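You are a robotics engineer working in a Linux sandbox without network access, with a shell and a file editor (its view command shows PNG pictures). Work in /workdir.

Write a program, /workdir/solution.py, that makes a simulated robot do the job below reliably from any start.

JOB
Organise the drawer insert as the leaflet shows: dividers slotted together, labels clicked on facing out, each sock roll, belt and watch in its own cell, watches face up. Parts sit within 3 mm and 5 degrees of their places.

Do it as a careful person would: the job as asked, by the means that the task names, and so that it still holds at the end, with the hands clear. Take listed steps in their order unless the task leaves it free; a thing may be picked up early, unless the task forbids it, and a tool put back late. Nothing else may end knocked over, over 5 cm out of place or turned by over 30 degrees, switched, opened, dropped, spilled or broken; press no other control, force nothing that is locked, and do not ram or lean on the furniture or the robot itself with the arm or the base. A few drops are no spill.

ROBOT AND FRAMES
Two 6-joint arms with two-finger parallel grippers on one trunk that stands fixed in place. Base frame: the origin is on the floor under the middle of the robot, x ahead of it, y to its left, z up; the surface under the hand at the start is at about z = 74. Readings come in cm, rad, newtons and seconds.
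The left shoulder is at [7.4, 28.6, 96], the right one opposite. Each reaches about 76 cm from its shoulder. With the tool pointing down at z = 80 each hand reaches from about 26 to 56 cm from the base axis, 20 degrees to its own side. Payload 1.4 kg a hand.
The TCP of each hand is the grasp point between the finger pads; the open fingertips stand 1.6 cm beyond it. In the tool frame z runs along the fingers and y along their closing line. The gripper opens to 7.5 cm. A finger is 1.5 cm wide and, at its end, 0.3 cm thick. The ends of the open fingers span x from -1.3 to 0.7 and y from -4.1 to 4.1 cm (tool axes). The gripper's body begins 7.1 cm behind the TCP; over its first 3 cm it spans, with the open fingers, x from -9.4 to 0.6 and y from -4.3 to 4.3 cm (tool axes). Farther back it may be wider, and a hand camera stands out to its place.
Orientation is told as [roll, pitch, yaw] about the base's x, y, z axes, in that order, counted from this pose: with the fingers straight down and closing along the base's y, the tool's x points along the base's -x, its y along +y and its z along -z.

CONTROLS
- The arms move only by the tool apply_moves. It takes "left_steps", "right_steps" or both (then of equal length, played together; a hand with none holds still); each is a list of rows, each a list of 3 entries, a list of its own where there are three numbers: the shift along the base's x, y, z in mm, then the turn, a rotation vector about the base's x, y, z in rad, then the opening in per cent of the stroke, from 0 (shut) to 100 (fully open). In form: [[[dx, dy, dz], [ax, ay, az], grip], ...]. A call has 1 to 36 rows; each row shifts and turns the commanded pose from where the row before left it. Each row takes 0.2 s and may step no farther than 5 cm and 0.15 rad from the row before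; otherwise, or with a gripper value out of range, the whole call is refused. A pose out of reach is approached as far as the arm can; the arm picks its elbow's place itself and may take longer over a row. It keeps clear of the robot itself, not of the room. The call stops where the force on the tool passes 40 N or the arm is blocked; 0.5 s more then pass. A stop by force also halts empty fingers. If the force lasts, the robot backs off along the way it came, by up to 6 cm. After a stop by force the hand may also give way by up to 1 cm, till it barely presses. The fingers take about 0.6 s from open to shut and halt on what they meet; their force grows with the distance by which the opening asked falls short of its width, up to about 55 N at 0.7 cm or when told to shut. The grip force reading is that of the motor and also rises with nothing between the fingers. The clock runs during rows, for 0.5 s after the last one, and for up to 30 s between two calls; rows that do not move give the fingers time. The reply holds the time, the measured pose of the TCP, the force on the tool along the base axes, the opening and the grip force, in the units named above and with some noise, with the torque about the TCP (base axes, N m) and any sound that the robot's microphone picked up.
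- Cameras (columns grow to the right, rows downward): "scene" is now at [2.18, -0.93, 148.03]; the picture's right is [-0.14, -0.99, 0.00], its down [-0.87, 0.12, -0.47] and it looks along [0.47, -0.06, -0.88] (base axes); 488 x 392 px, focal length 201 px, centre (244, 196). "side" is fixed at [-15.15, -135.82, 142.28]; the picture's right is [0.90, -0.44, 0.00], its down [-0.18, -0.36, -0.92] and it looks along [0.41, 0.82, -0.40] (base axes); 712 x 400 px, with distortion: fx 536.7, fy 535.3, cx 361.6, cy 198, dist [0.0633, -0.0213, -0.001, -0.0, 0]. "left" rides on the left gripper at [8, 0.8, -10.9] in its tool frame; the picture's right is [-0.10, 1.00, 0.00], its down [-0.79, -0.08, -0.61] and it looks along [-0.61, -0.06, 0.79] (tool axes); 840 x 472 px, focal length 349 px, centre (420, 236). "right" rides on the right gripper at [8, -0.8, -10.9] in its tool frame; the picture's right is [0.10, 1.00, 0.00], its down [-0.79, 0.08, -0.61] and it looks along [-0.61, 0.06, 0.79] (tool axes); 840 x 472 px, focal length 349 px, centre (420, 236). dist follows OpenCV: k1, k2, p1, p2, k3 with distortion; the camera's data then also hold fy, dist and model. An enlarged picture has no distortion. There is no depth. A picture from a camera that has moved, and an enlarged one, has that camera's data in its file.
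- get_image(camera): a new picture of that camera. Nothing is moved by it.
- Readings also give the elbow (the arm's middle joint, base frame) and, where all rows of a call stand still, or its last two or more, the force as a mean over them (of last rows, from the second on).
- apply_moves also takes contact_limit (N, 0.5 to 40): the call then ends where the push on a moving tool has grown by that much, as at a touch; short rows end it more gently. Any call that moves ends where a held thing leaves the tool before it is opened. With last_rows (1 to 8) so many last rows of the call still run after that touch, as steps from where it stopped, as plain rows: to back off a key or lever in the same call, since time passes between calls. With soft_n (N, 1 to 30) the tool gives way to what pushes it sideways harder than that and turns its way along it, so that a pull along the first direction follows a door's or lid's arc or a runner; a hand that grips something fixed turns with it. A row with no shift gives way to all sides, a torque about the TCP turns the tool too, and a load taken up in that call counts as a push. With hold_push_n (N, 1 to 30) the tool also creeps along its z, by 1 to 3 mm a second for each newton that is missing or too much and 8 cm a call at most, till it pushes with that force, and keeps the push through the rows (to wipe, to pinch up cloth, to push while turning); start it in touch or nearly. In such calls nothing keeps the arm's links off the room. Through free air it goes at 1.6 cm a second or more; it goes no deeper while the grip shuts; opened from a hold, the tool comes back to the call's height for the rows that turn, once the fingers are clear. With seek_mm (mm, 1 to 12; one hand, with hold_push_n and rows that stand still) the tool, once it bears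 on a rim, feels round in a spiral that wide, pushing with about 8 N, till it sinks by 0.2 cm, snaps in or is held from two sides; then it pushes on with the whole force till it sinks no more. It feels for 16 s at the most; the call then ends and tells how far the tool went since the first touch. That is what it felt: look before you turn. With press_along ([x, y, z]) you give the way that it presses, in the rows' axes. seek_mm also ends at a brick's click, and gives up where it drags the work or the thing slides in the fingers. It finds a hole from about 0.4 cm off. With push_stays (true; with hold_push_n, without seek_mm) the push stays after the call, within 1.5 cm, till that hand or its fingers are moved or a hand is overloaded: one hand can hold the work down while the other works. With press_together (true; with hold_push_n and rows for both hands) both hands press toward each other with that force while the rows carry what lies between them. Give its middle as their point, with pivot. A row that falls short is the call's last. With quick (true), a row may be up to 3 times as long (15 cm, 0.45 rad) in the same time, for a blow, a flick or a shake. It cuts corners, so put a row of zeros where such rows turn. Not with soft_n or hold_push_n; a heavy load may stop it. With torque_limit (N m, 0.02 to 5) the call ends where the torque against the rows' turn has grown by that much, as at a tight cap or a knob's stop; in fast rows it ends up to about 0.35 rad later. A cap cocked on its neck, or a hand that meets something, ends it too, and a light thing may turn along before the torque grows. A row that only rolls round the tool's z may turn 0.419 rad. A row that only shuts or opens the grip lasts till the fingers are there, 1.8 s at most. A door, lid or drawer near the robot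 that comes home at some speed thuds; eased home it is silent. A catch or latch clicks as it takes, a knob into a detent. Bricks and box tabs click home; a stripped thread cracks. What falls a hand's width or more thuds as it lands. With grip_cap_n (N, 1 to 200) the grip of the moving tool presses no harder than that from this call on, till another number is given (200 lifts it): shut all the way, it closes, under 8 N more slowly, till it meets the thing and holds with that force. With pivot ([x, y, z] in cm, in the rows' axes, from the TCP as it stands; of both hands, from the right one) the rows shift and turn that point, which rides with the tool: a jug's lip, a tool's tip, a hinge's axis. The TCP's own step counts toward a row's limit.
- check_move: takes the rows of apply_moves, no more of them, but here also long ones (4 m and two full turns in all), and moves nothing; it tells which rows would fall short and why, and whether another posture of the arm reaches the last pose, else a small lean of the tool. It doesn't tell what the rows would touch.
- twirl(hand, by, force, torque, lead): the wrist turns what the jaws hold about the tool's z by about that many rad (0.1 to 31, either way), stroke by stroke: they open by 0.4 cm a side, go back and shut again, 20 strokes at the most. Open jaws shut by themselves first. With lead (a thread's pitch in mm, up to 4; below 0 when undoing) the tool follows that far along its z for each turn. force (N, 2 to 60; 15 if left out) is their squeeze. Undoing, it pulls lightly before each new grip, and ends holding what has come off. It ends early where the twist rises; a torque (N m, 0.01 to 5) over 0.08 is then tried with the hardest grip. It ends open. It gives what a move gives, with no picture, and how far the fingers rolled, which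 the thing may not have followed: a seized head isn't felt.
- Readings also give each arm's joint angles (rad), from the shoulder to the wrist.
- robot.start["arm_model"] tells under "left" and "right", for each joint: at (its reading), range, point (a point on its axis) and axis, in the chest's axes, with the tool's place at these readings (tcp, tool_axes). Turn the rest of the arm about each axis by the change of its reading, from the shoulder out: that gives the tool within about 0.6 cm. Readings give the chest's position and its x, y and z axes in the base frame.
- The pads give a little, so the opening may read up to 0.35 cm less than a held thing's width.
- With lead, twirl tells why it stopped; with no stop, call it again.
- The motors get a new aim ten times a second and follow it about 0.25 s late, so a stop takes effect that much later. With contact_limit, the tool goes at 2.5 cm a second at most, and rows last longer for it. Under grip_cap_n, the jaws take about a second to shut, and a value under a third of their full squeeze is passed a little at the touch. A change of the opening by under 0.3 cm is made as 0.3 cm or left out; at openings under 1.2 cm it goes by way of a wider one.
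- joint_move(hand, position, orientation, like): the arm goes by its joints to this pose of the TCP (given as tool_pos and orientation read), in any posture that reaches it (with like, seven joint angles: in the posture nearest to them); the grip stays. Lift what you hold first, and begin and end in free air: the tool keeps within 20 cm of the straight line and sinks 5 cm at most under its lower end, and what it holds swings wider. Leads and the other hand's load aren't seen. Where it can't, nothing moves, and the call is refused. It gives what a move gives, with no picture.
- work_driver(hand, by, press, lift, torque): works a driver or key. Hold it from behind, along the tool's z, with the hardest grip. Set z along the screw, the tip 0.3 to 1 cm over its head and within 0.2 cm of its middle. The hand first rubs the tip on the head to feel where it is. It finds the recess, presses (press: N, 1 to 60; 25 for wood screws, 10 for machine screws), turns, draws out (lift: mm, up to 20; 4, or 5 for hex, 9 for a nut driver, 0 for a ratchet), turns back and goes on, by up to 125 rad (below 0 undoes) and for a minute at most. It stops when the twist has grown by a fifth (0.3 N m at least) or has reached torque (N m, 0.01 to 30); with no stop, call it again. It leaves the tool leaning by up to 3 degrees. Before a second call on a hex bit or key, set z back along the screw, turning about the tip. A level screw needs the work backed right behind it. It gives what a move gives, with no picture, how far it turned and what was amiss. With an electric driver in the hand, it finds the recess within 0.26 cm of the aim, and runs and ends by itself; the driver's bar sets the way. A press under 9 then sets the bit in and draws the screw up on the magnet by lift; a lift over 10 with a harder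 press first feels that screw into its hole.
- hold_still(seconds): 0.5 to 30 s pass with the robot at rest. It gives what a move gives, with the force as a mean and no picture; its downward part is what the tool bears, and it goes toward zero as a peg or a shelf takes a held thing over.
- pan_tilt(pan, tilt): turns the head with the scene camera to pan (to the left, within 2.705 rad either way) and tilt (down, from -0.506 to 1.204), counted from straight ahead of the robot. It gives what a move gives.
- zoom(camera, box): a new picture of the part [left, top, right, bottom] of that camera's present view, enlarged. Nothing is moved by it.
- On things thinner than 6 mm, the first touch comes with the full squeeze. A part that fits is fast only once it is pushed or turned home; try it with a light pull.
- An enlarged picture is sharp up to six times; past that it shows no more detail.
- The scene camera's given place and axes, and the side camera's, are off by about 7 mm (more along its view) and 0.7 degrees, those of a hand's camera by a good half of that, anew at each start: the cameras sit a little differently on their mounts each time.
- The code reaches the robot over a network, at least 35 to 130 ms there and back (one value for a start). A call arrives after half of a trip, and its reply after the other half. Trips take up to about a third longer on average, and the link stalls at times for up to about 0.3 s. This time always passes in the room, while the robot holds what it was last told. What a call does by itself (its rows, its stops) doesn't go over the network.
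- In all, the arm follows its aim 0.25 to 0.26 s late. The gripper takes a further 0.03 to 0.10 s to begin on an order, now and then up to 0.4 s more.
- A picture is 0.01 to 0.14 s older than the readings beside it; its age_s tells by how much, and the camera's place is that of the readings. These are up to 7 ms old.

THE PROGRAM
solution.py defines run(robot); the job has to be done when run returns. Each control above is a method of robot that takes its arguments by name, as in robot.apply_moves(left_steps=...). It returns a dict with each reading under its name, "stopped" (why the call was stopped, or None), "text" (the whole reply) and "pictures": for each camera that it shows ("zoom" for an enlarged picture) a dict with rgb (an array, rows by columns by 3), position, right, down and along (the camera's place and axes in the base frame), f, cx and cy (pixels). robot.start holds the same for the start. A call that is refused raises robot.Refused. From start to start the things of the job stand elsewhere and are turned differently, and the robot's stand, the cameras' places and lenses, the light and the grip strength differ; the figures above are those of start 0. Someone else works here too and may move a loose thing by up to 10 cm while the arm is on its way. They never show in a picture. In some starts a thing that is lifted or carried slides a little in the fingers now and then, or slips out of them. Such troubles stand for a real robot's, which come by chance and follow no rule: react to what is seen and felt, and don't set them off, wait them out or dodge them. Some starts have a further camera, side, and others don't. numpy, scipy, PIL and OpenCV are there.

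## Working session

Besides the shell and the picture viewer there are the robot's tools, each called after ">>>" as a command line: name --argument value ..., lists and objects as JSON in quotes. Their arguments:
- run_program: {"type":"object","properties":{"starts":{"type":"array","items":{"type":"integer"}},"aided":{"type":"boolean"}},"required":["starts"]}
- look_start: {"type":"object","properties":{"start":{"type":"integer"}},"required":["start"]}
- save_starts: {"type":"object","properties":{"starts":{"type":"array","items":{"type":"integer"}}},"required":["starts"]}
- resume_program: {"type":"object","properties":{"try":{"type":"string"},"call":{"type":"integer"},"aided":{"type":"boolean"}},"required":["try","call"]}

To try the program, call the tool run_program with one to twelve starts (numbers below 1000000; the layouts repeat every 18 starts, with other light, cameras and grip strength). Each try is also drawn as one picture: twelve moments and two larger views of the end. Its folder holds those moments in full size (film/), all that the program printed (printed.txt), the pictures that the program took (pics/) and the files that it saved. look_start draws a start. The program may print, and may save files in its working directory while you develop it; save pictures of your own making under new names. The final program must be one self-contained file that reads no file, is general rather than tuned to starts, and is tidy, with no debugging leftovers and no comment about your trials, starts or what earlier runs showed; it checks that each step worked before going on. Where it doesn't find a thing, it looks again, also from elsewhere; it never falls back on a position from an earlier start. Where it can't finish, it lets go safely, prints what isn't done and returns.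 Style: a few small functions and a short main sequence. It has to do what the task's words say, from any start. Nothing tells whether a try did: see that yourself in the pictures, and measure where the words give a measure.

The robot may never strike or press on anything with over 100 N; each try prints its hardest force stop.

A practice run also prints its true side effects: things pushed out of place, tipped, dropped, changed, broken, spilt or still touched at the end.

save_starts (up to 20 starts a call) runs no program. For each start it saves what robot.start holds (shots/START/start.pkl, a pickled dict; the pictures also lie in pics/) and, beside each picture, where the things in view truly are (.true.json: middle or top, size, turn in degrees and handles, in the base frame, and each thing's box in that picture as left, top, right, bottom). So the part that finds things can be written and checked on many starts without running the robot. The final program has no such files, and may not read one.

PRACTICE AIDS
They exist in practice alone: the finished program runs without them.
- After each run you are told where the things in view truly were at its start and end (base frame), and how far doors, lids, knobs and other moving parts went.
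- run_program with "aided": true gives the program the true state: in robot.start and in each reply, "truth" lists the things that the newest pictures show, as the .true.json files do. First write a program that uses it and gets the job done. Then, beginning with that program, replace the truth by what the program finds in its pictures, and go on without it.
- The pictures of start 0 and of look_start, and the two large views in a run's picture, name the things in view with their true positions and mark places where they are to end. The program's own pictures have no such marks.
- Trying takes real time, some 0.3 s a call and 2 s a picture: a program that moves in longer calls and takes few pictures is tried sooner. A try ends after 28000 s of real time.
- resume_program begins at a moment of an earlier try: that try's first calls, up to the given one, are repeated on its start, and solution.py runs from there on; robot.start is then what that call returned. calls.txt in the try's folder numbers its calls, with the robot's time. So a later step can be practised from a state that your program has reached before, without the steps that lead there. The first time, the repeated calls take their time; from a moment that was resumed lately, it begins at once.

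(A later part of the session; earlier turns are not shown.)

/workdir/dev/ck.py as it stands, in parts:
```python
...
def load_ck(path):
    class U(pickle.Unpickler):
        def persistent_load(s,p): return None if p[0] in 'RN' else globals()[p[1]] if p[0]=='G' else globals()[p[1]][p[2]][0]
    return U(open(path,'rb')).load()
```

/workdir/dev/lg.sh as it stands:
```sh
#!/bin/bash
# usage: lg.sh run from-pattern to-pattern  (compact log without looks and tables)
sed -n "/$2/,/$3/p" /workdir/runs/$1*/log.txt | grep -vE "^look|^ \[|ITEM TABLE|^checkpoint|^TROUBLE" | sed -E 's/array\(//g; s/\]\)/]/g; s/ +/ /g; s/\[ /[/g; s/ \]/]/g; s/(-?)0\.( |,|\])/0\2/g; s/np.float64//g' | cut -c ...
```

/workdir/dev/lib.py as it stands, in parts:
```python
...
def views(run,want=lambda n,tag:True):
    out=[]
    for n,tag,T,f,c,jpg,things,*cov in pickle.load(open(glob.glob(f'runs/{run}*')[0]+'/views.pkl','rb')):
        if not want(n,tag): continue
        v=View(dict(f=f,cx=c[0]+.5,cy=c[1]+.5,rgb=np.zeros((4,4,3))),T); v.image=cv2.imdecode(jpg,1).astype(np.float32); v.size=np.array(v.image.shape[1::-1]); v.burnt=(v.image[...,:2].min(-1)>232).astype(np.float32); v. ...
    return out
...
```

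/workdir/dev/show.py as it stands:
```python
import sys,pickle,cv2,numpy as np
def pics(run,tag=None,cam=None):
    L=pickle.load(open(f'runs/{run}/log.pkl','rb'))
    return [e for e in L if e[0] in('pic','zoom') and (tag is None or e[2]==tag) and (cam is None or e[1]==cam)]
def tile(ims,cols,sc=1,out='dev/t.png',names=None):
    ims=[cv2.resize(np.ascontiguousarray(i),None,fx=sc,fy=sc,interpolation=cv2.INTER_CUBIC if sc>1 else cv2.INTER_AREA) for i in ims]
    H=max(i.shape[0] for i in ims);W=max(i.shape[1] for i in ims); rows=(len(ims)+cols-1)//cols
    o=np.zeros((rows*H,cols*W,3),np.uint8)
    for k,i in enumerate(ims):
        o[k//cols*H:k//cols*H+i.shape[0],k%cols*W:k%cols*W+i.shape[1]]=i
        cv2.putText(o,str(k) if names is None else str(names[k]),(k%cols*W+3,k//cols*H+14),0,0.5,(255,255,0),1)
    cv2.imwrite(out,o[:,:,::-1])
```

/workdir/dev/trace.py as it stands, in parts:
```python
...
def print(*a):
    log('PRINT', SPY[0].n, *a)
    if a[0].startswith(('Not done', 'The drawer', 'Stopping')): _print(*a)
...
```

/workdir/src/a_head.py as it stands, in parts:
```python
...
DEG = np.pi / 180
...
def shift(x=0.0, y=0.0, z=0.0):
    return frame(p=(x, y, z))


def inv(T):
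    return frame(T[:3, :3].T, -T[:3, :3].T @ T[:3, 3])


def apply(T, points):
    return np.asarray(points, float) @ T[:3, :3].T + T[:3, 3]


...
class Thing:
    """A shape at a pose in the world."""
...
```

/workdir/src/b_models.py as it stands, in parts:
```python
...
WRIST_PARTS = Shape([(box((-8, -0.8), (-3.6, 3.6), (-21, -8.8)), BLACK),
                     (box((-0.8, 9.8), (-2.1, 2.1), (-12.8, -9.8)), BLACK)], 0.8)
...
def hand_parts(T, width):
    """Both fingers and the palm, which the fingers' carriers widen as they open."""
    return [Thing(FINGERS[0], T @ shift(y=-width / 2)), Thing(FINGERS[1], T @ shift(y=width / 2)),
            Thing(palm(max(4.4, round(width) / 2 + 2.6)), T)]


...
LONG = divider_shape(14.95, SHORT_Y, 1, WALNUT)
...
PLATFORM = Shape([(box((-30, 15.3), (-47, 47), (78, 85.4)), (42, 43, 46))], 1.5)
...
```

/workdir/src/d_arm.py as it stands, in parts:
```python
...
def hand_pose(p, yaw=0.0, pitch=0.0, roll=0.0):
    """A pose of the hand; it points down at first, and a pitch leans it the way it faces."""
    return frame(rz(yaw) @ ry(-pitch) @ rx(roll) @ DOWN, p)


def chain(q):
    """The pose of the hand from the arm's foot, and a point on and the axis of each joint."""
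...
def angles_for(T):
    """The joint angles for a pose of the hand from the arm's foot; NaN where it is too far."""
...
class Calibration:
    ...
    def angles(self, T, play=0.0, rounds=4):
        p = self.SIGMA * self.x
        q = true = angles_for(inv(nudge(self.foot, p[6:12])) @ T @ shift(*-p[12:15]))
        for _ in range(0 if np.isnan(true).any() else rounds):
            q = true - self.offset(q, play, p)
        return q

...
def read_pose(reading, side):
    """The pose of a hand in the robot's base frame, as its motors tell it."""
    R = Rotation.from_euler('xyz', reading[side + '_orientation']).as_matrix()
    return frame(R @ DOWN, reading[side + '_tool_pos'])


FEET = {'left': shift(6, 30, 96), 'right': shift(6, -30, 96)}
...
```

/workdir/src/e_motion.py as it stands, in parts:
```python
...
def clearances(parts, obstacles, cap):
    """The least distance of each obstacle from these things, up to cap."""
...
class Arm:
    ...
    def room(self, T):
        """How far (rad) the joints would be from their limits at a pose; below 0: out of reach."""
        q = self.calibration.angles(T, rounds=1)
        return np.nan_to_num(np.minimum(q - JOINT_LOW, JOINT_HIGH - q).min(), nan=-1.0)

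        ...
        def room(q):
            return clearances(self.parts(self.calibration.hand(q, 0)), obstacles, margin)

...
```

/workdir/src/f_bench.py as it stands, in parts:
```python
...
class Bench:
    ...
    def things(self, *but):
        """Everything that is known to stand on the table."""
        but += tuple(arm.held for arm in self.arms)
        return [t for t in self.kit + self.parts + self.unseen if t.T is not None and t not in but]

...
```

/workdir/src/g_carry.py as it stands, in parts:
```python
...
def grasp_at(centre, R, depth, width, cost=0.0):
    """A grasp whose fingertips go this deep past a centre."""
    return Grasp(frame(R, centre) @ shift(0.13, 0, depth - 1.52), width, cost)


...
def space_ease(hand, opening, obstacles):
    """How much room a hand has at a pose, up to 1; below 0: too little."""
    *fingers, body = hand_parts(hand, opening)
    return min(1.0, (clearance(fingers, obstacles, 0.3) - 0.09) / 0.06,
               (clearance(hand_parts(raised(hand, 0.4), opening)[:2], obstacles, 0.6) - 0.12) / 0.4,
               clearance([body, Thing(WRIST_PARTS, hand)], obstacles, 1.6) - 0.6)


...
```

```bash
cd /workdir && cat dev/c1.py; grep -E "jam|^MOVE.*divider" runs/026_start{36,37,38,41,43}/log.txt | grep -B1 jam | cut -c6-190; python dev/c1.py 026_start53 70 90
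```

```text
import pickle,sys,numpy as np
np.set_printoptions(precision=2,suppress=True,linewidth=170)
C=pickle.load(open(f'/workdir/runs/{sys.argv[1]}/calls.pkl','rb')); a,b=int(sys.argv[2]),int(sys.argv[3])
for n,name,kw,r in C:
    if a<=n<=b:
        s='right' if 'right_steps' in kw or kw.get('hand')=='right' else 'left' if 'left_steps' in kw or kw.get('hand')=='left' else None
        if not s: print(n,name,kw.get('camera','')); continue
        rows=kw.get(s+'_steps',[[[0,0,0],[0,0,0],0]])
        print(n,'%.1f'%r['time'],s[0],len(rows),'d',np.sum([x[0] for x in rows],0).round(1),(np.sum([x[1] for x in rows],0)*57.3).round(1),'g%.1f'%(rows[-1][2]*.075),'->',np.array(r[s+'_tool_pos']),'F',np.array(r[s+'_wrist_force']).round(),'w',r[s+'_width'],r[s+'_grasp_force'],r.get('stopped') or '',r.get('heard') or '')
026_start36/log.txt:MOVE front long divider 92 left 0.4 from [ 2.  24.3  2. ] [yaw -0 lean 10] to [-4.   0.   2.8] [yaw -90 lean 10] slot_divider t 222.7
026_start36/log.txt:  jam 0.8 [-0.04  0.06  1.15 -0.04 -0.07  1.36]

026_start37/log.txt:MOVE front long divider 95 left 0.4 from [ 2.  24.3  2. ] [yaw -0 lean 10] to [-4.   0.   2.8] [yaw -90 lean 10] slot_divider t 216.4
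026_start37/log.txt:  jam 4.2 [-0.06  0.01  4.85 -0.06  0.05  4.9 ]
026_start37/log.txt:  jam 4.2 [-0.44 -0.25  4.76 -0.45 -0.17  4.3 ]
026_start37/log.txt:  jam 4.2 [-0.38 -0.11  4.82 -0.38  0.    4.43]
026_start37/log.txt:  jam 4.2 [0.65 0.75 4.53 0.64 0.65 5.35]

026_start37/log.txt:MOVE right short divider 266 left 0.4 from [ 2.  28.1  2. ] [yaw -0 lean 36] to [ 0.  -7.5  2.8] [yaw -0 lean 36] slot_divider t 468.0
026_start37/log.txt:  jam 3.2 [ 0.16 -0.12  3.88  0.16 -0.09  4.28]
026_start37/log.txt:  jam 3.2 [ 0.12 -0.13  4.09  0.12 -0.23  4.3 ]
026_start37/log.txt:  jam 3.2 [ 0.01  0.1   3.95  0.01 -0.01  3.99]

026_start38/log.txt:MOVE back long divider 51 left 0.4 from [ 2.  20.5  2. ] [yaw -0 lean 10] to [4.  0.  2.8] [yaw -90 lean 10] slot_divider t 148.3
026_start38/log.txt:  jam 4.2 [ 0.08  0.06  4.52  0.08 -0.    4.68]

026_start38/log.txt:MOVE right short divider 138 left 0.4 from [ 2.  28.1  2. ] [yaw -0 lean 17] to [ 0.  -7.5  2.8] [yaw -0 lean 17] slot_divider t 274.1
026_start38/log.txt:  jam 4.2 [ 0.3  -0.32  4.78  0.3  -0.34  5.2 ]

026_start41/log.txt:MOVE back long divider 48 left 0.4 from [ 2.  20.5  2. ] [yaw -0 lean 10] to [4.  0.  2.8] [yaw -90 lean 10] slot_divider t 138.8
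026_start41/log.txt:  jam 2.0 [-0.   -0.05  2.42 -0.   -0.02  2.47]
026_start41/log.txt:  jam 3.2 [0.1  0.18 4.38 0.1  0.17 4.39]

026_start43/log.txt:MOVE back long divider 51 left 0.4 from [ 2.  20.5  2. ] [yaw -0 lean 24] to [4.  0.  2.8] [yaw -90 lean 24] slot_divider t 152.5
026_start43/log.txt:  jam 3.2 [0.12 0.01 3.84 0.11 0.11 4.24]
026_start43/log.txt:  jam 4.2 [0.01 0.22 4.59 0.01 0.22 4.7 ]
026_start43/log.txt:  jam 4.2 [-0.    0.12  4.63 -0.    0.11  4.68]
70 zoom scene
71 zoom right
72 193.5 l 4 d [1.5 5.8 2.2] [ 3.9 -0.5 -0.2] g0.0 -> [49.42  1.86 86.8 ] F [-13.   7.  -3.] w 0.3 54.5  
73 194.5 l 2 d [ 4.9  2.6 15.6] [-1.7 -1.1  0.6] g0.0 -> [49.53  2.13 87.06] F [ 4. -3. -0.] w 0.3 53.9  
74 195.6 l 2 d [-0.   0.1 -4.7] [-0.1  0.2  0.7] g0.0 -> [49.67  2.15 86.96] F [-3.  0. -1.] w 0.3 54.4  
75 197.0 l 4 d [ -2.7   1.6 -31.6] [0.8 1.4 0. ] g0.0 -> [49.68  2.23 85.29] F [ 0. -1.  1.] w 0.3 54.8  
76 198.8 l 6 d [ -2.6 -15.7   5.1] [ 0.6 -0.4 -0.6] g0.0 -> [49.54  1.06 85.4 ] F [-10.   6.  -2.] w 0.3 54.0  
77 200.8 l 7 d [5.4 4.3 1. ] [-4.4 -1.4 -0.3] g0.0 -> [49.6   1.44 84.12] F [ 6. -2. -1.] w 0.3 54.2  
78 201.8 l 2 d [ 0.3  4.5 -1.1] [ 0. -0.  0.] g0.0 -> [49.58  1.65 83.88] F [ 7. -4. -0.] w 0.3 54.5  
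79 202.8 l 2 d [ 0.3 -0.1  0.9] [-0.2 -0.1  0. ] g0.0 -> [49.62  1.68 83.87] F [ 5. -2. -0.] w 0.3 54.0  
80 203.8 l 2 d [-0.2 -1.7  5.3] [ 0.8 -0.5 -0.2] g0.0 -> [49.65  1.52 84.33] F [ 2. -2. -2.] w 0.3 54.3  
81 205.6 l 6 d [ -5.    1.4 -31.4] [1.  1.8 0.5] g0.0 -> [49.48  1.49 83.17] F [ 0. -0.  1.] w 0.3 53.8  
82 207.4 l 6 d [ -1.4  -1.6 -10.4] [ 0.   0.  -0.2] g0.0 -> [49.43  1.38 82.24] F [0. 0. 1.] w 0.3 53.4  
83 209.4 l 7 d [  0.5  -0.2 -11.7] [ 0.  -0.3 -0.5] g0.0 -> [49.4   1.4  81.34] F [-2.  3.  2.] w 0.3 54.2  
84 211.0 l 5 d [ 3.3  0.8 14.9] [-1.  -0.6  0.6] g0.0 -> [49.53  1.51 81.39] F [ 3. -2.  0.] w 0.3 53.6  
85 213.6 l 10 d [ 2.6  1.6 63.7] [-0.4 -0.9 -0.1] g0.0 -> [48.96  3.06 83.73] F [ -2.   2. -10.] w 0.3 53.9  
86 215.2 l 5 d [-3.2 -4.9  2.4] [-0.4  0.5  0. ] g0.0 -> [48.92  3.04 84.24] F [ 2. -2. -9.] w 0.32 54.9  
87 zoom scene
88 218.8 l 5 d [ 2.2 22.3 -3.5] [ 0.3  0.2 -2.1] g0.0 -> [49.29  4.2  83.47] F [  9.  -5. -10.] w 0.32 54.0  
89 get_image left
90 zoom scene
```

```bash
cd /workdir && cat dev/ck.py dev/mock.py dev/lib.py; ls runs/026_start48 | head -20
```

```text
exec(open('/workdir/dev/mock.py').read())
import io
def load_ck(path):
    class U(pickle.Unpickler):
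        def persistent_load(s,p): return None if p[0] in 'RN' else globals()[p[1]] if p[0]=='G' else globals()[p[1]][p[2]][0]
    return U(open(path,'rb')).load()
exec(open('/workdir/dev/lib.py').read())
def log(*a): pass
def keep(*a): pass
LAY={0:(35.5,-4),1:(45.9,-4),2:(40.5,1),3:(40.5,6),4:(40.5,6),5:(45.5,11),6:(39.9,1.9),7:(45.5,-4),8:(35.5,6),9:(40.5,6),10:(40.5,1),11:(45.5,6),12:(50.4,-3.5),13:(45.5,11),14:(45.5,6),15:(50.5,6),16:(40.5,11),17:(45.5,-4)}
def mock(lay,seated=True):
    class R: start=pickle.load(open('shots/0/start.pkl','rb'))
    b=Bench(R,make_dividers(),make_labels(),make_items()); base=inv(shift(*LAY[lay],74.8)); b.limits=[BEYOND,Thing(PLATFORM,base)]
    for a in b.arms: a.calibration.foot=base@FEET[a.side]; a.update(a.reply)
    if seated:
        for d in b.dividers: d.T=d.place
    return b
def desc(T):
    R=T[:3,:3]; return 'yaw %.0f lean %.0f'%(np.arctan2(-R[0,1],R[1,1])/DEG,np.sign(-R[2,0])*np.arccos(min(1,-R[2,2]))/DEG)
def chain_plan(b,P):
    out=[]; t=time.time()
    for _ in range(6):
        arm,g,spot=plan_move(b,P)
        if not arm: out.append('FAIL'); break
        out.append('%s w%.1f c%.1f [%s e%.1f/%.1f] -> %s(%.0f,%.0f)[%s e%.1f/%.1f]'%(arm.side[0],g.width,g.cost,desc(P.T@g.T),reach_ease(arm,P.T@g.T),space_ease(P.T@g.T,g.width+P.slack(P.T),b.things(P)),spot.way.__name__[:4],*spot.put[:2,3],desc(spot.put@g.T),reach_ease(arm,spot.put@g.T),space_ease(spot.put@g.T,g.width+.4,b.things(P)))); P.T=spot.rest
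        if norm(gap(P.T,P.place)[:3])<0.1: P.done=True; break
    return '%.0fs '%(time.time()-t)+' | '.join(out)
import sys,pickle,glob,json,time,os
os.chdir('/workdir'); sys.path.insert(0,'/workdir/dev')
for _f in sorted(glob.glob('/workdir/src/[a-y]_*.py')): exec(compile(open(_f).read(),_f,'exec'))
from show import pics,tile
from scipy.optimize import least_squares
np.set_printoptions(precision=2,suppress=True,linewidth=170)
def load_pic(path):
    p=json.load(open(path+'.json')); p['rgb']=cv2.imread(path+'.png')[:,:,::-1].copy(); return p
def overlay(view,movers,others=[],sc=1,col=(255,0,0),im=None,gamma=0.75):
    if im is None: im=cv2.resize((255*(view.image/255)**gamma).astype(np.uint8),None,fx=sc,fy=sc,interpolation=cv2.INTER_CUBIC)
    P=expected_edges(view,movers,others,3000)[0]
    for u in (view.pixel(P)+0.5)*sc-0.5: cv2.circle(im,tuple(int(x) for x in np.round(u*16)),11,col,-1,cv2.LINE_AA,4)
    return im
def render(view,things,k=2):
    W,H=view.size//k; uv=np.stack(np.meshgrid(np.arange(W),np.arange(H)),-1).reshape(-1,2)*float(k)
    return (np.exp(cast(view,things,uv)[1])-12).clip(0,255).reshape(H,W,3).astype(np.uint8)
def views(run,want=lambda n,tag:True):
    out=[]
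    for n,tag,T,f,c,jpg,things,*cov in pickle.load(open(glob.glob(f'runs/{run}*')[0]+'/views.pkl','rb')):
        if not want(n,tag): continue
        v=View(dict(f=f,cx=c[0]+.5,cy=c[1]+.5,rgb=np.zeros((4,4,3))),T); v.image=cv2.imdecode(jpg,1).astype(np.float32); v.size=np.array(v.image.shape[1::-1]); v.burnt=(v.image[...,:2].min(-1)>232).astype(np.float32); v.n,v.tag,v.things=n,tag,things; v.cover=[Thing(cshape(sol),U) for U,sol in cov[0]] if cov else []; out.append(v)
    return out
KIT=Shape(insert_solids()+rack_solids())
def rack(): return [Thing(KIT)]+[Thing(LONG if y<26 else SHORT,shift(2,y,2)) for y in RACK_Y]
def found(v,movers,others=[],sc=1):
    im=cv2.resize((255*(v.image/255)**0.8).astype(np.uint8),None,fx=sc,fy=sc,interpolation=cv2.INTER_CUBIC)
    P,N,C=expected_edges(v,movers,others,2000)
    if len(P)>1:
        e,cl=measure_edges(v,P,N,C,2); ok=cl*(abs(((e-v.pixel(P))*N).sum(1))<1.2)
        for u,o in zip((v.pixel(P)+.5)*sc-.5,ok): cv2.circle(im,tuple(int(x) for x in np.round(u*16)),18,(int(255*(1-o)),int(200*o),0),-1,cv2.LINE_AA,4)
    return im

_CS={}
def cshape(sol):
    k=np.vstack(sol).tobytes()
    if k not in _CS: _CS[k]=Shape([(c,BLACK) for c in sol],50)
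    return _CS[k]
def shape_of(n): return LABELS[n][0] if n in LABELS else ITEMS[n][0] if n in ITEMS else LONG if 'long' in n else SHORT
def things_of(v): return [Thing(shape_of(n),T,n) for n,T in v.things]
def log(*a): pass
def keep(*a): pass
calls.pkl
calls.txt
ck_303_back_long_divider.pkl
ck_348_front_long_divider.pkl
ck_582_back_long_divider.pkl
film
film.png
log.txt
pics
printed.txt
solution.py
views.pkl
```

```bash
cd /workdir && cat > dev/d1.py <<'E'
exec(open('/workdir/dev/ck.py').read())
b=load_ck('runs/026_start48/ck_303_back_long_divider.pkl')
a=b.left; print((a.calibration.SIGMA*a.calibration.x)[:6]/DEG)
for D in (b.dividers[0],b.dividers[2]):
  print(D.name)
  for lean in (24,30,36,42,48):
    for x in ((-1.8,-5.5,-9.5) if D.shape is LONG else (0,-1.5,-6.5)):
        g=grasp_at((x,0,0.7),hand_pose(0,0,lean*DEG)[:3,:3],0.5,0.4)
        obs=b.things(D)+b.limits
        print(lean,x,*['%s %.2f %.1f'%(a.calibration.angles(T@g.T),a.room(T@g.T),space_ease(T@g.T,w,obs)) for T,w in ((D.T,2.4),(D.place,.8))], round(a.room(shift(z=7)@D.place@g.T),2))
E
python dev/d1.py; grep -E "^MOVE|slotted" runs/026_start48/log.txt | cut -c1-150 | grep -A1 front
```

```text
[ 0.13 -0.2   0.01  0.49 -0.71 -2.89]
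back long divider
24 -1.8 [-0.3   0.73  1.64  0.35  0.11  0.29] 1.06 1.0 [-0.53   nan   nan   nan -0.37 -1.03] -1.00 1.0 -1.0
24 -5.5 [-0.32  0.62  1.84  0.27  0.12  0.31] 1.06 1.0 [-0.47   nan   nan   nan -0.38 -1.09] -1.00 1.0 -1.0
24 -9.5 [-0.35  0.51  2.03  0.19  0.13  0.34] 0.87 1.0 [-0.41  1.19  0.7   1.08 -0.38 -1.11] 0.13 1.0 -1.0
30 -1.8 [-0.31  0.67  1.79  0.16  0.14  0.29] 1.11 0.5 [-0.5    nan   nan   nan -0.47 -1.04] -1.00 1.0 -1.0
30 -5.5 [-0.33  0.57  1.97  0.09  0.15  0.31] 0.93 0.5 [-0.45  1.23  0.65  1.02 -0.47 -1.05] 0.08 1.0 -1.0
30 -9.5 [-0.37  0.46  2.16  0.02  0.17  0.34] 0.74 0.5 [-0.38  1.13  0.84  0.97 -0.49 -1.13] 0.26 1.0 0.02
36 -1.8 [-0.32  0.62  1.92 -0.03  0.17  0.29] 0.98 0.1 [-0.48  1.26  0.62  0.95 -0.56 -0.99] 0.06 -0.2 -1.0
36 -5.5 [-0.35  0.53  2.1  -0.1   0.19  0.31] 0.80 0.1 [-0.42  1.16  0.82  0.89 -0.57 -1.06] 0.24 1.0 0.01
36 -9.5 [-0.38  0.43  2.27 -0.16  0.21  0.34] 0.63 0.1 [-0.34  1.09  0.94  0.88 -0.59 -1.14] 0.36 1.0 0.18
42 -1.8 [-0.33  0.6   2.04 -0.22  0.2   0.28] 0.86 -0.2 [-0.45  1.18  0.81  0.79 -0.66 -0.98] 0.24 -1.1 0.03
42 -5.5 [-0.36  0.51  2.21 -0.29  0.22  0.3 ] 0.69 -0.3 [-0.38  1.11  0.94  0.77 -0.68 -1.06] 0.36 1.0 0.2
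42 -9.5 [-0.4   0.41  2.38 -0.36  0.25  0.34] 0.52 -0.3 [-0.31  1.07  1.02  0.79 -0.69 -1.15] 0.45 0.1 0.3
48 -1.8 [-0.35  0.59  2.15 -0.42  0.23  0.27] 0.75 -0.4 [-0.42  1.14  0.94  0.65 -0.75 -0.97] 0.37 -2.0 0.23
48 -5.5 [-0.38  0.51  2.31 -0.5   0.26  0.29] 0.59 -0.4 [-0.36  1.09  1.03  0.67 -0.78 -1.06] 0.46 0.4 0.33
48 -9.5 [-0.42  0.42  2.47 -0.56  0.29  0.33] 0.43 -0.4 [-0.28  1.06  1.09  0.72 -0.8  -1.16] 0.51 -1.0 0.39
right short divider
24 0 [-0.12  0.74  1.63  0.35  0.05  0.13] 1.05 1.0 [-0.78   nan   nan   nan  0.27  0.71] -1.00 1.0 -1.0
24 -1.5 [-0.13  0.69  1.71  0.31  0.05  0.14] 1.13 1.0 [-0.8    nan   nan   nan  0.28  0.73] -1.00 1.0 -1.0
24 -6.5 [-0.14  0.54  1.98  0.2   0.05  0.15] 0.92 1.0 [-0.87  1.14  0.8   0.9   0.31  0.85] 0.22 1.0 -0.05
30 0 [-0.13  0.68  1.78  0.15  0.06  0.13] 1.12 1.0 [-0.81   nan   nan   nan  0.35  0.71] -1.00 1.0 -1.0
30 -1.5 [-0.13  0.63  1.86  0.12  0.06  0.14] 1.04 1.0 [-0.83  1.28  0.54  0.91  0.37  0.78] -0.02 1.0 -1.0
30 -6.5 [-0.14  0.49  2.11  0.01  0.06  0.15] 0.79 1.0 [-0.9   1.05  1.01  0.71  0.39  0.85] 0.43 1.0 0.26
36 0 [-0.13  0.63  1.92 -0.04  0.07  0.13] 0.98 1.0 [-0.83  1.21  0.72  0.72  0.44  0.75] 0.15 0.5 -1.0
36 -1.5 [-0.13  0.59  1.99 -0.08  0.07  0.13] 0.91 1.0 [-0.85  1.14  0.86  0.66  0.45  0.77] 0.28 0.9 0.09
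36 -6.5 [-0.15  0.46  2.23 -0.18  0.08  0.15] 0.67 1.0 [-0.93  0.98  1.17  0.55  0.48  0.84] 0.59 1.0 0.46
42 0 [-0.14  0.6   2.04 -0.24  0.08  0.13] 0.86 0.9 [-0.86  1.11  0.96  0.5   0.52  0.73] 0.38 -0.4 0.24
42 -1.5 [-0.14  0.57  2.11 -0.28  0.08  0.13] 0.79 0.9 [-0.88  1.07  1.06  0.47  0.53  0.75] 0.48 0.6 0.35
42 -6.5 [-0.16  0.44  2.34 -0.38  0.09  0.14] 0.56 1.0 [-0.95  0.93  1.3   0.39  0.57  0.83] 0.72 0.6 0.62
48 0 [-0.14  0.6   2.15 -0.45  0.09  0.12] 0.75 0.8 [-0.88  1.06  1.13  0.31  0.6   0.71] 0.55 -1.1 0.45
48 -1.5 [-0.14  0.56  2.22 -0.49  0.09  0.13] 0.68 0.7 [-0.9   1.02  1.21  0.28  0.61  0.73] 0.63 -0.1 0.54
48 -6.5 [-0.16  0.45  2.44 -0.59  0.11  0.14] 0.46 0.7 [-0.98  0.91  1.42  0.23  0.65  0.81] 0.80 -0.0 0.75
MOVE front long divider 303 left 0.4 from [ 2.  24.3  2. ] [yaw -0 lean 24] to [-4.   0.   2.8] [yaw -90 lean 24] slot_divider t 578.1
  slotted [ 0.04  0.05  1.06  0.04 -0.01  1.06]
```

```bash
cd /workdir && dev/lg.sh 026_start39 "MOVE black sock" "MOVE pink sock" 170 | grep -vE "item |judged|found" | head -14; echo; dev/lg.sh 026_start44 "MOVE black sock" "MOVE pink sock" 250 | grep -E "^MOVE|^#|PRINT|picked" | head -14
```

```text
MOVE black sock 630 right 4.9 from [6.38 -39.51 0.06] [yaw -82 lean 17] to [-8. 11.25 1.4] [yaw 90 lean 20] set_down t 1407.2
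 measure black sock (0.94, [-0.02, 0.06, 0.03], [-0.2, -0.4, -2.])
 picked 637 width 4.74 of 4.9 force 16.3 [0.03 0.01 0]
 insert 0.83 [0.02 0.05 -0.1]
 measure black sock (0.75, [0.05, 0.08, 0.03], [3.8, -0.6, 0]) (0.64, [0.05, 0.09, 0.03], [3.9, -0.6, 0])
PRINT 643 black sock: a pose is out of reach of the right arm; trying again
PRINT 644 black sock: a pose is out of reach of the right arm; trying again
PRINT 645 black sock: a pose is out of reach of the right arm; trying again
PRINT 645 black sock: a pose is out of reach of the right arm
 measure black sock (0.77, [0.09, -0.06, -0.17], [0.7, -0.4, 0.2]) (0.66, [0.1 , -0.02, -0.17], [1.7, -0.5, 0.2])
 set down [-0.09 0.07 0.03] [0.05 0.2 -0.01]
 insert 0.69 [-0.01 0.05 -0.12]
 measure white sock (0.89, [0, 0, 0], [0 , 0.1, 0])
 measure grey sock (0.82, [0.02, 0.08, -0.01], [-0.1, -0.5, -1.4])

MOVE black sock 781 right 5.6 from [6.54 -39.42 0.16] [yaw 8 lean 6] to [-8. 11.25 0.95] [yaw 180 lean 0] set_down t 1739.0
 picked 788 width 0.0 of 5.6 force 0.1 [-0.01 -0.01 -0.26]
PRINT 788 black sock: the fingers did not catch it
MOVE black sock 812 right 5.6 from [-0.03 -37.87 0.07] [yaw 3 lean 2] to [-8. 11.25 0.95] [yaw 180 lean 0] set_down t 1815.5
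 picked 818 width 5.54 of 5.6 force 16.2 [-0.19 0.05 -0.22]
# 828 apply_moves ["row 4 (row 4: the arm would meet the robot's body; short by 0.5 cm and 0.0 rad)"]
PRINT 828 black sock: the right arm stopped: row 4 (row 4: the arm would meet the robot's body; short by 0.5 cm and 0.0 rad); trying again
# 841 apply_moves ["row 2 (row 2: the arm would meet the robot's body; short by 0.5 cm and 0.0 rad)"]
PRINT 841 black sock: the right arm stopped: row 2 (row 2: the arm would meet the robot's body; short by 0.5 cm and 0.0 rad); trying again
# 851 apply_moves ["row 2 (row 2: the arm would meet the robot's body; short by 0.5 cm and 0.0 rad)"]
PRINT 851 black sock: the right arm stopped: row 2 (row 2: the arm would meet the robot's body; short by 0.5 cm and 0.0 rad); trying again
# 859 apply_moves ["row 3 (row 3: the arm would meet the robot's body; short by 0.5 cm and 0.0 rad)"]
PRINT 859 black sock: the right arm stopped: row 3 (row 3: the arm would meet the robot's body; short by 0.5 cm and 0.0 rad)
MOVE black sock 898 right 5.6 from [-0.57 -37.97 0.06] [yaw 2 lean 3] to [-8. 11.25 0.95] [yaw 180 lean 0] set_down t 1965.9
```

```bash
cd /workdir && dev/lg.sh 026_start41 "leads green" "leads yellow" 200 | head -24
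```

```text
 leads green label [(9, [-17., 42.])]
 located green label 0.0 0.0 0.0
 leads green label []
 leads green label [(26, [-124., 29.])]
 leads green label []
 leads green label []
 leads green label []
 leads green label []
 leads green label [(1, [241., 93.])]
 leads green label [(2, [-7., -8.])]
 located green label 0.0 0.0 0.0
PRINT 368 green label: it was not found
 leads green label [(9, [-17., 42.]), (2, [106., -40])]
 located green label 0.0 0.0 0.0
 leads green label []
 leads green label [(19, [-116., 30])]
 leads green label []
 leads green label []
 leads green label []
 leads green label []
 leads green label []
 leads green label [(3, [-16., -5.]), (2, [-8., -7.]), (1, [-1., -29.]), (2, [17., -22.]), (2, [21., -20])]
 located green label 0.0 0.0 0.0
PRINT 400 green label: it was not found
```

```bash
cd /workdir && cat dev/v4.py; python - <<'E'
exec(open('/workdir/dev/lib.py').read())
V=views('026_start41',lambda n,t:t=='green label' and n<350)
print([(v.n,v.T[:3,3]) for v in V])
tile([cv2.resize(v.image.astype(np.uint8),None,fx=.7,fy=.7) for v in V[:4]],2)
E
```

```text
exec(open('/workdir/dev/lib.py').read())
V=views(sys.argv[1],lambda n,tag:tag==sys.argv[2] and (len(sys.argv)<4 or n in map(int,sys.argv[3:])))
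print([v.n for v in V])
ims=[]
for v in V:
    th=things_of(v)
    im=found(v,th,[Thing(KIT)])
    c=v.pixel(th[0].middle()).astype(int); x0=np.clip(c[0]-200,0,v.size[0]-400); y0=np.clip(c[1]-150,0,max(0,v.size[1]-300))
    im=im[y0:y0+300,x0:x0+400].copy(); cv2.putText(im,str(v.n)+' '+th[0].name,(5,18),0,0.6,(255,255,0),2); ims.append(im)
tile(ims,4)
[(346, array([-18.16,  41.86,  19.4 ])), (346, array([-14.47,  30.82,  16.12])), (346, array([-6.69, 40.72, 16.76]))]
```

View /workdir/dev/t.png

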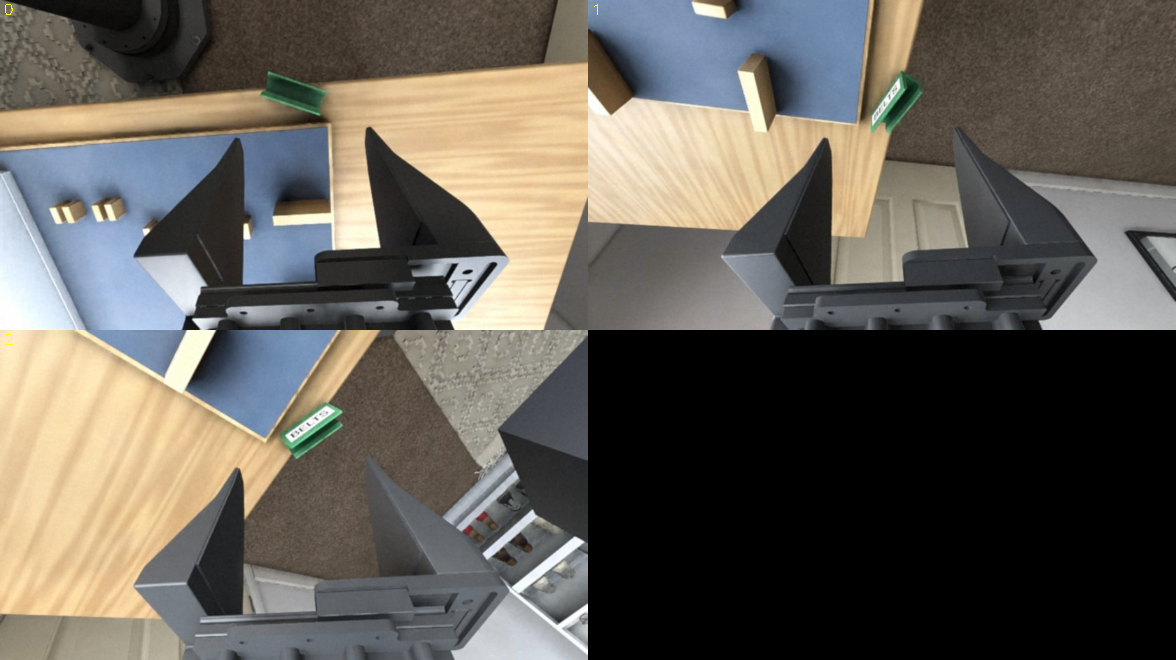

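```bash
cd /workdir && cp -r src src_w7 && python dev/c1.py 026_start44 824 829 | cut -c1-150; dev/lg.sh 026_start44 "MOVE black sock 781" "MOVE black sock 812" 170 | grep -E "black sock" | head; grep -B30 "MOVE black sock 781" runs/026_start44/log.txt | grep "black" | cut -c1-170; grep -h "found black sock" runs/026_start44/log.txt; cat > dev/d2.py <<'E'
exec(open('/workdir/dev/ck.py').read())
b=load_ck(sorted(glob.glob('runs/026_start44/ck_*grey*'))[0])
C=pickle.load(open('runs/026_start44/calls.pkl','rb'))
a=b.right
for n in (828,841):
    r=C[n-1][3]; T=read_pose(r,'right'); q=angles_for(inv(FEET['right'])@T); print(q, r['right_orientation'], T[:3,3]); print(apply(FEET['right'],chain(q)[1]))
    print(clearances([Thing(PLATFORM)],hand_parts(T,5.5)+[Thing(WRIST_PARTS,T)],9))
print((a.calibration.SIGMA*a.calibration.x)[:6]/DEG)
E
python dev/d2.py
```

```text
824 zoom scene
825 1849.7 r 10 d [-1.7  3.9 -6.6] [  1.1 -12.9  -0.7] g0.0 -> [27.03 16.94 85.04] F [ 3.  8. -1.] w 5.54 15.9  
826 1850.6 r 2 d [-0.2 -1.   4.8] [-0.3 -0.   0. ] g0.0 -> [27.06 16.96 85.31] F [ 1.  2. -2.] w 5.54 16.1  
827 1852.6 r 7 d [ -0.6  -2.  -43.5] [-1.2  0.3 -0. ] g0.0 -> [27.06 16.98 82.85] F [-0. -2.  1.] w 5.54 16.5  
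828 1854.0 r 7 d [ -0.5   0.1 -20. ] [ 0. -0.  0.] g0.0 -> [27.04 17.02 82.1 ] F [ 1. -0.  2.] w 5.54 16.2  
829 1856.4 r 9 d [-0.1 -0.4 55.7] [ 0.5 -0.1  0. ] g0.0 -> [26.99 16.58 85.28] F [ 2.  5. -2.] w 5.54 16.3  
MOVE black sock 781 right 5.6 from [6.54 -39.42 0.16] [yaw 8 lean 6] to [-8. 11.25 0.95] [yaw 180 lean 0] set_down t 1739.0
 measure black sock (0.87, [-0.03, -0.05, 0.01], [-0.6, -1.4, -1.1])
 item black sock share 0.87 score 1.7 seen 1.0 at [6.51 -39.47 0.17] 6.2
PRINT 788 black sock: the fingers did not catch it
 found black sock 1.3
 measure black sock (0.86, [0.07, -0.07, 0.07], [-2.3, -0.2, 2.6])
 item black sock share 0.86 score 1.5 seen 5.6 at [-0.03 -37.87 0.07] 2.7
 judged black sock 49.77 3.5 False
MOVE black sock 812 right 5.6 from [-0.03 -37.87 0.07] [yaw 3 lean 2] to [-8. 11.25 0.95] [yaw 180 lean 0] set_down t 1815.5
  judged black sock 52.72 9.7 False
  judged black belt 46.06 1.1 False
MOVE black sock 781 right 5.6 from [  6.54 -39.42   0.16] [yaw 8 lean 6] to [-8.   11.25  0.95] [yaw 180 lean 0] set_down t 1739.0
  found black sock 1.7
  found black sock 1.3
  found black sock 1.6
[ 1.29  0.97  1.07  1.03 -0.16  1.81] [-0.03, 0.176, 3.086] [27.04 17.02 82.1 ]
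[[  6.   -30.    96.  ]
 [  6.56 -28.08  96.  ]
 [ 12.72  -7.13 110.84]
 [ 19.63  16.43 105.08]
 [ 19.78  16.92  97.7 ]
 [ 19.78  16.92  97.7 ]]
[3.99 3.63 1.2  3.38]
[ 1.3   0.97  1.06  1.04 -0.2   1.79] [-0.026, 0.21, 3.077] [27.09 16.97 82.87]
[[  6.   -30.    96.  ]
 [  6.54 -28.08  96.  ]
 [ 12.46  -7.17 111.  ]
 [ 19.17  16.54 105.59]
 [ 19.31  17.04  98.21]
 [ 19.31  17.04  98.21]]
[3.98 3.77 1.56 3.77]
[ 0.33 -0.12  0.23 -0.36 -0.7   3.44]
```

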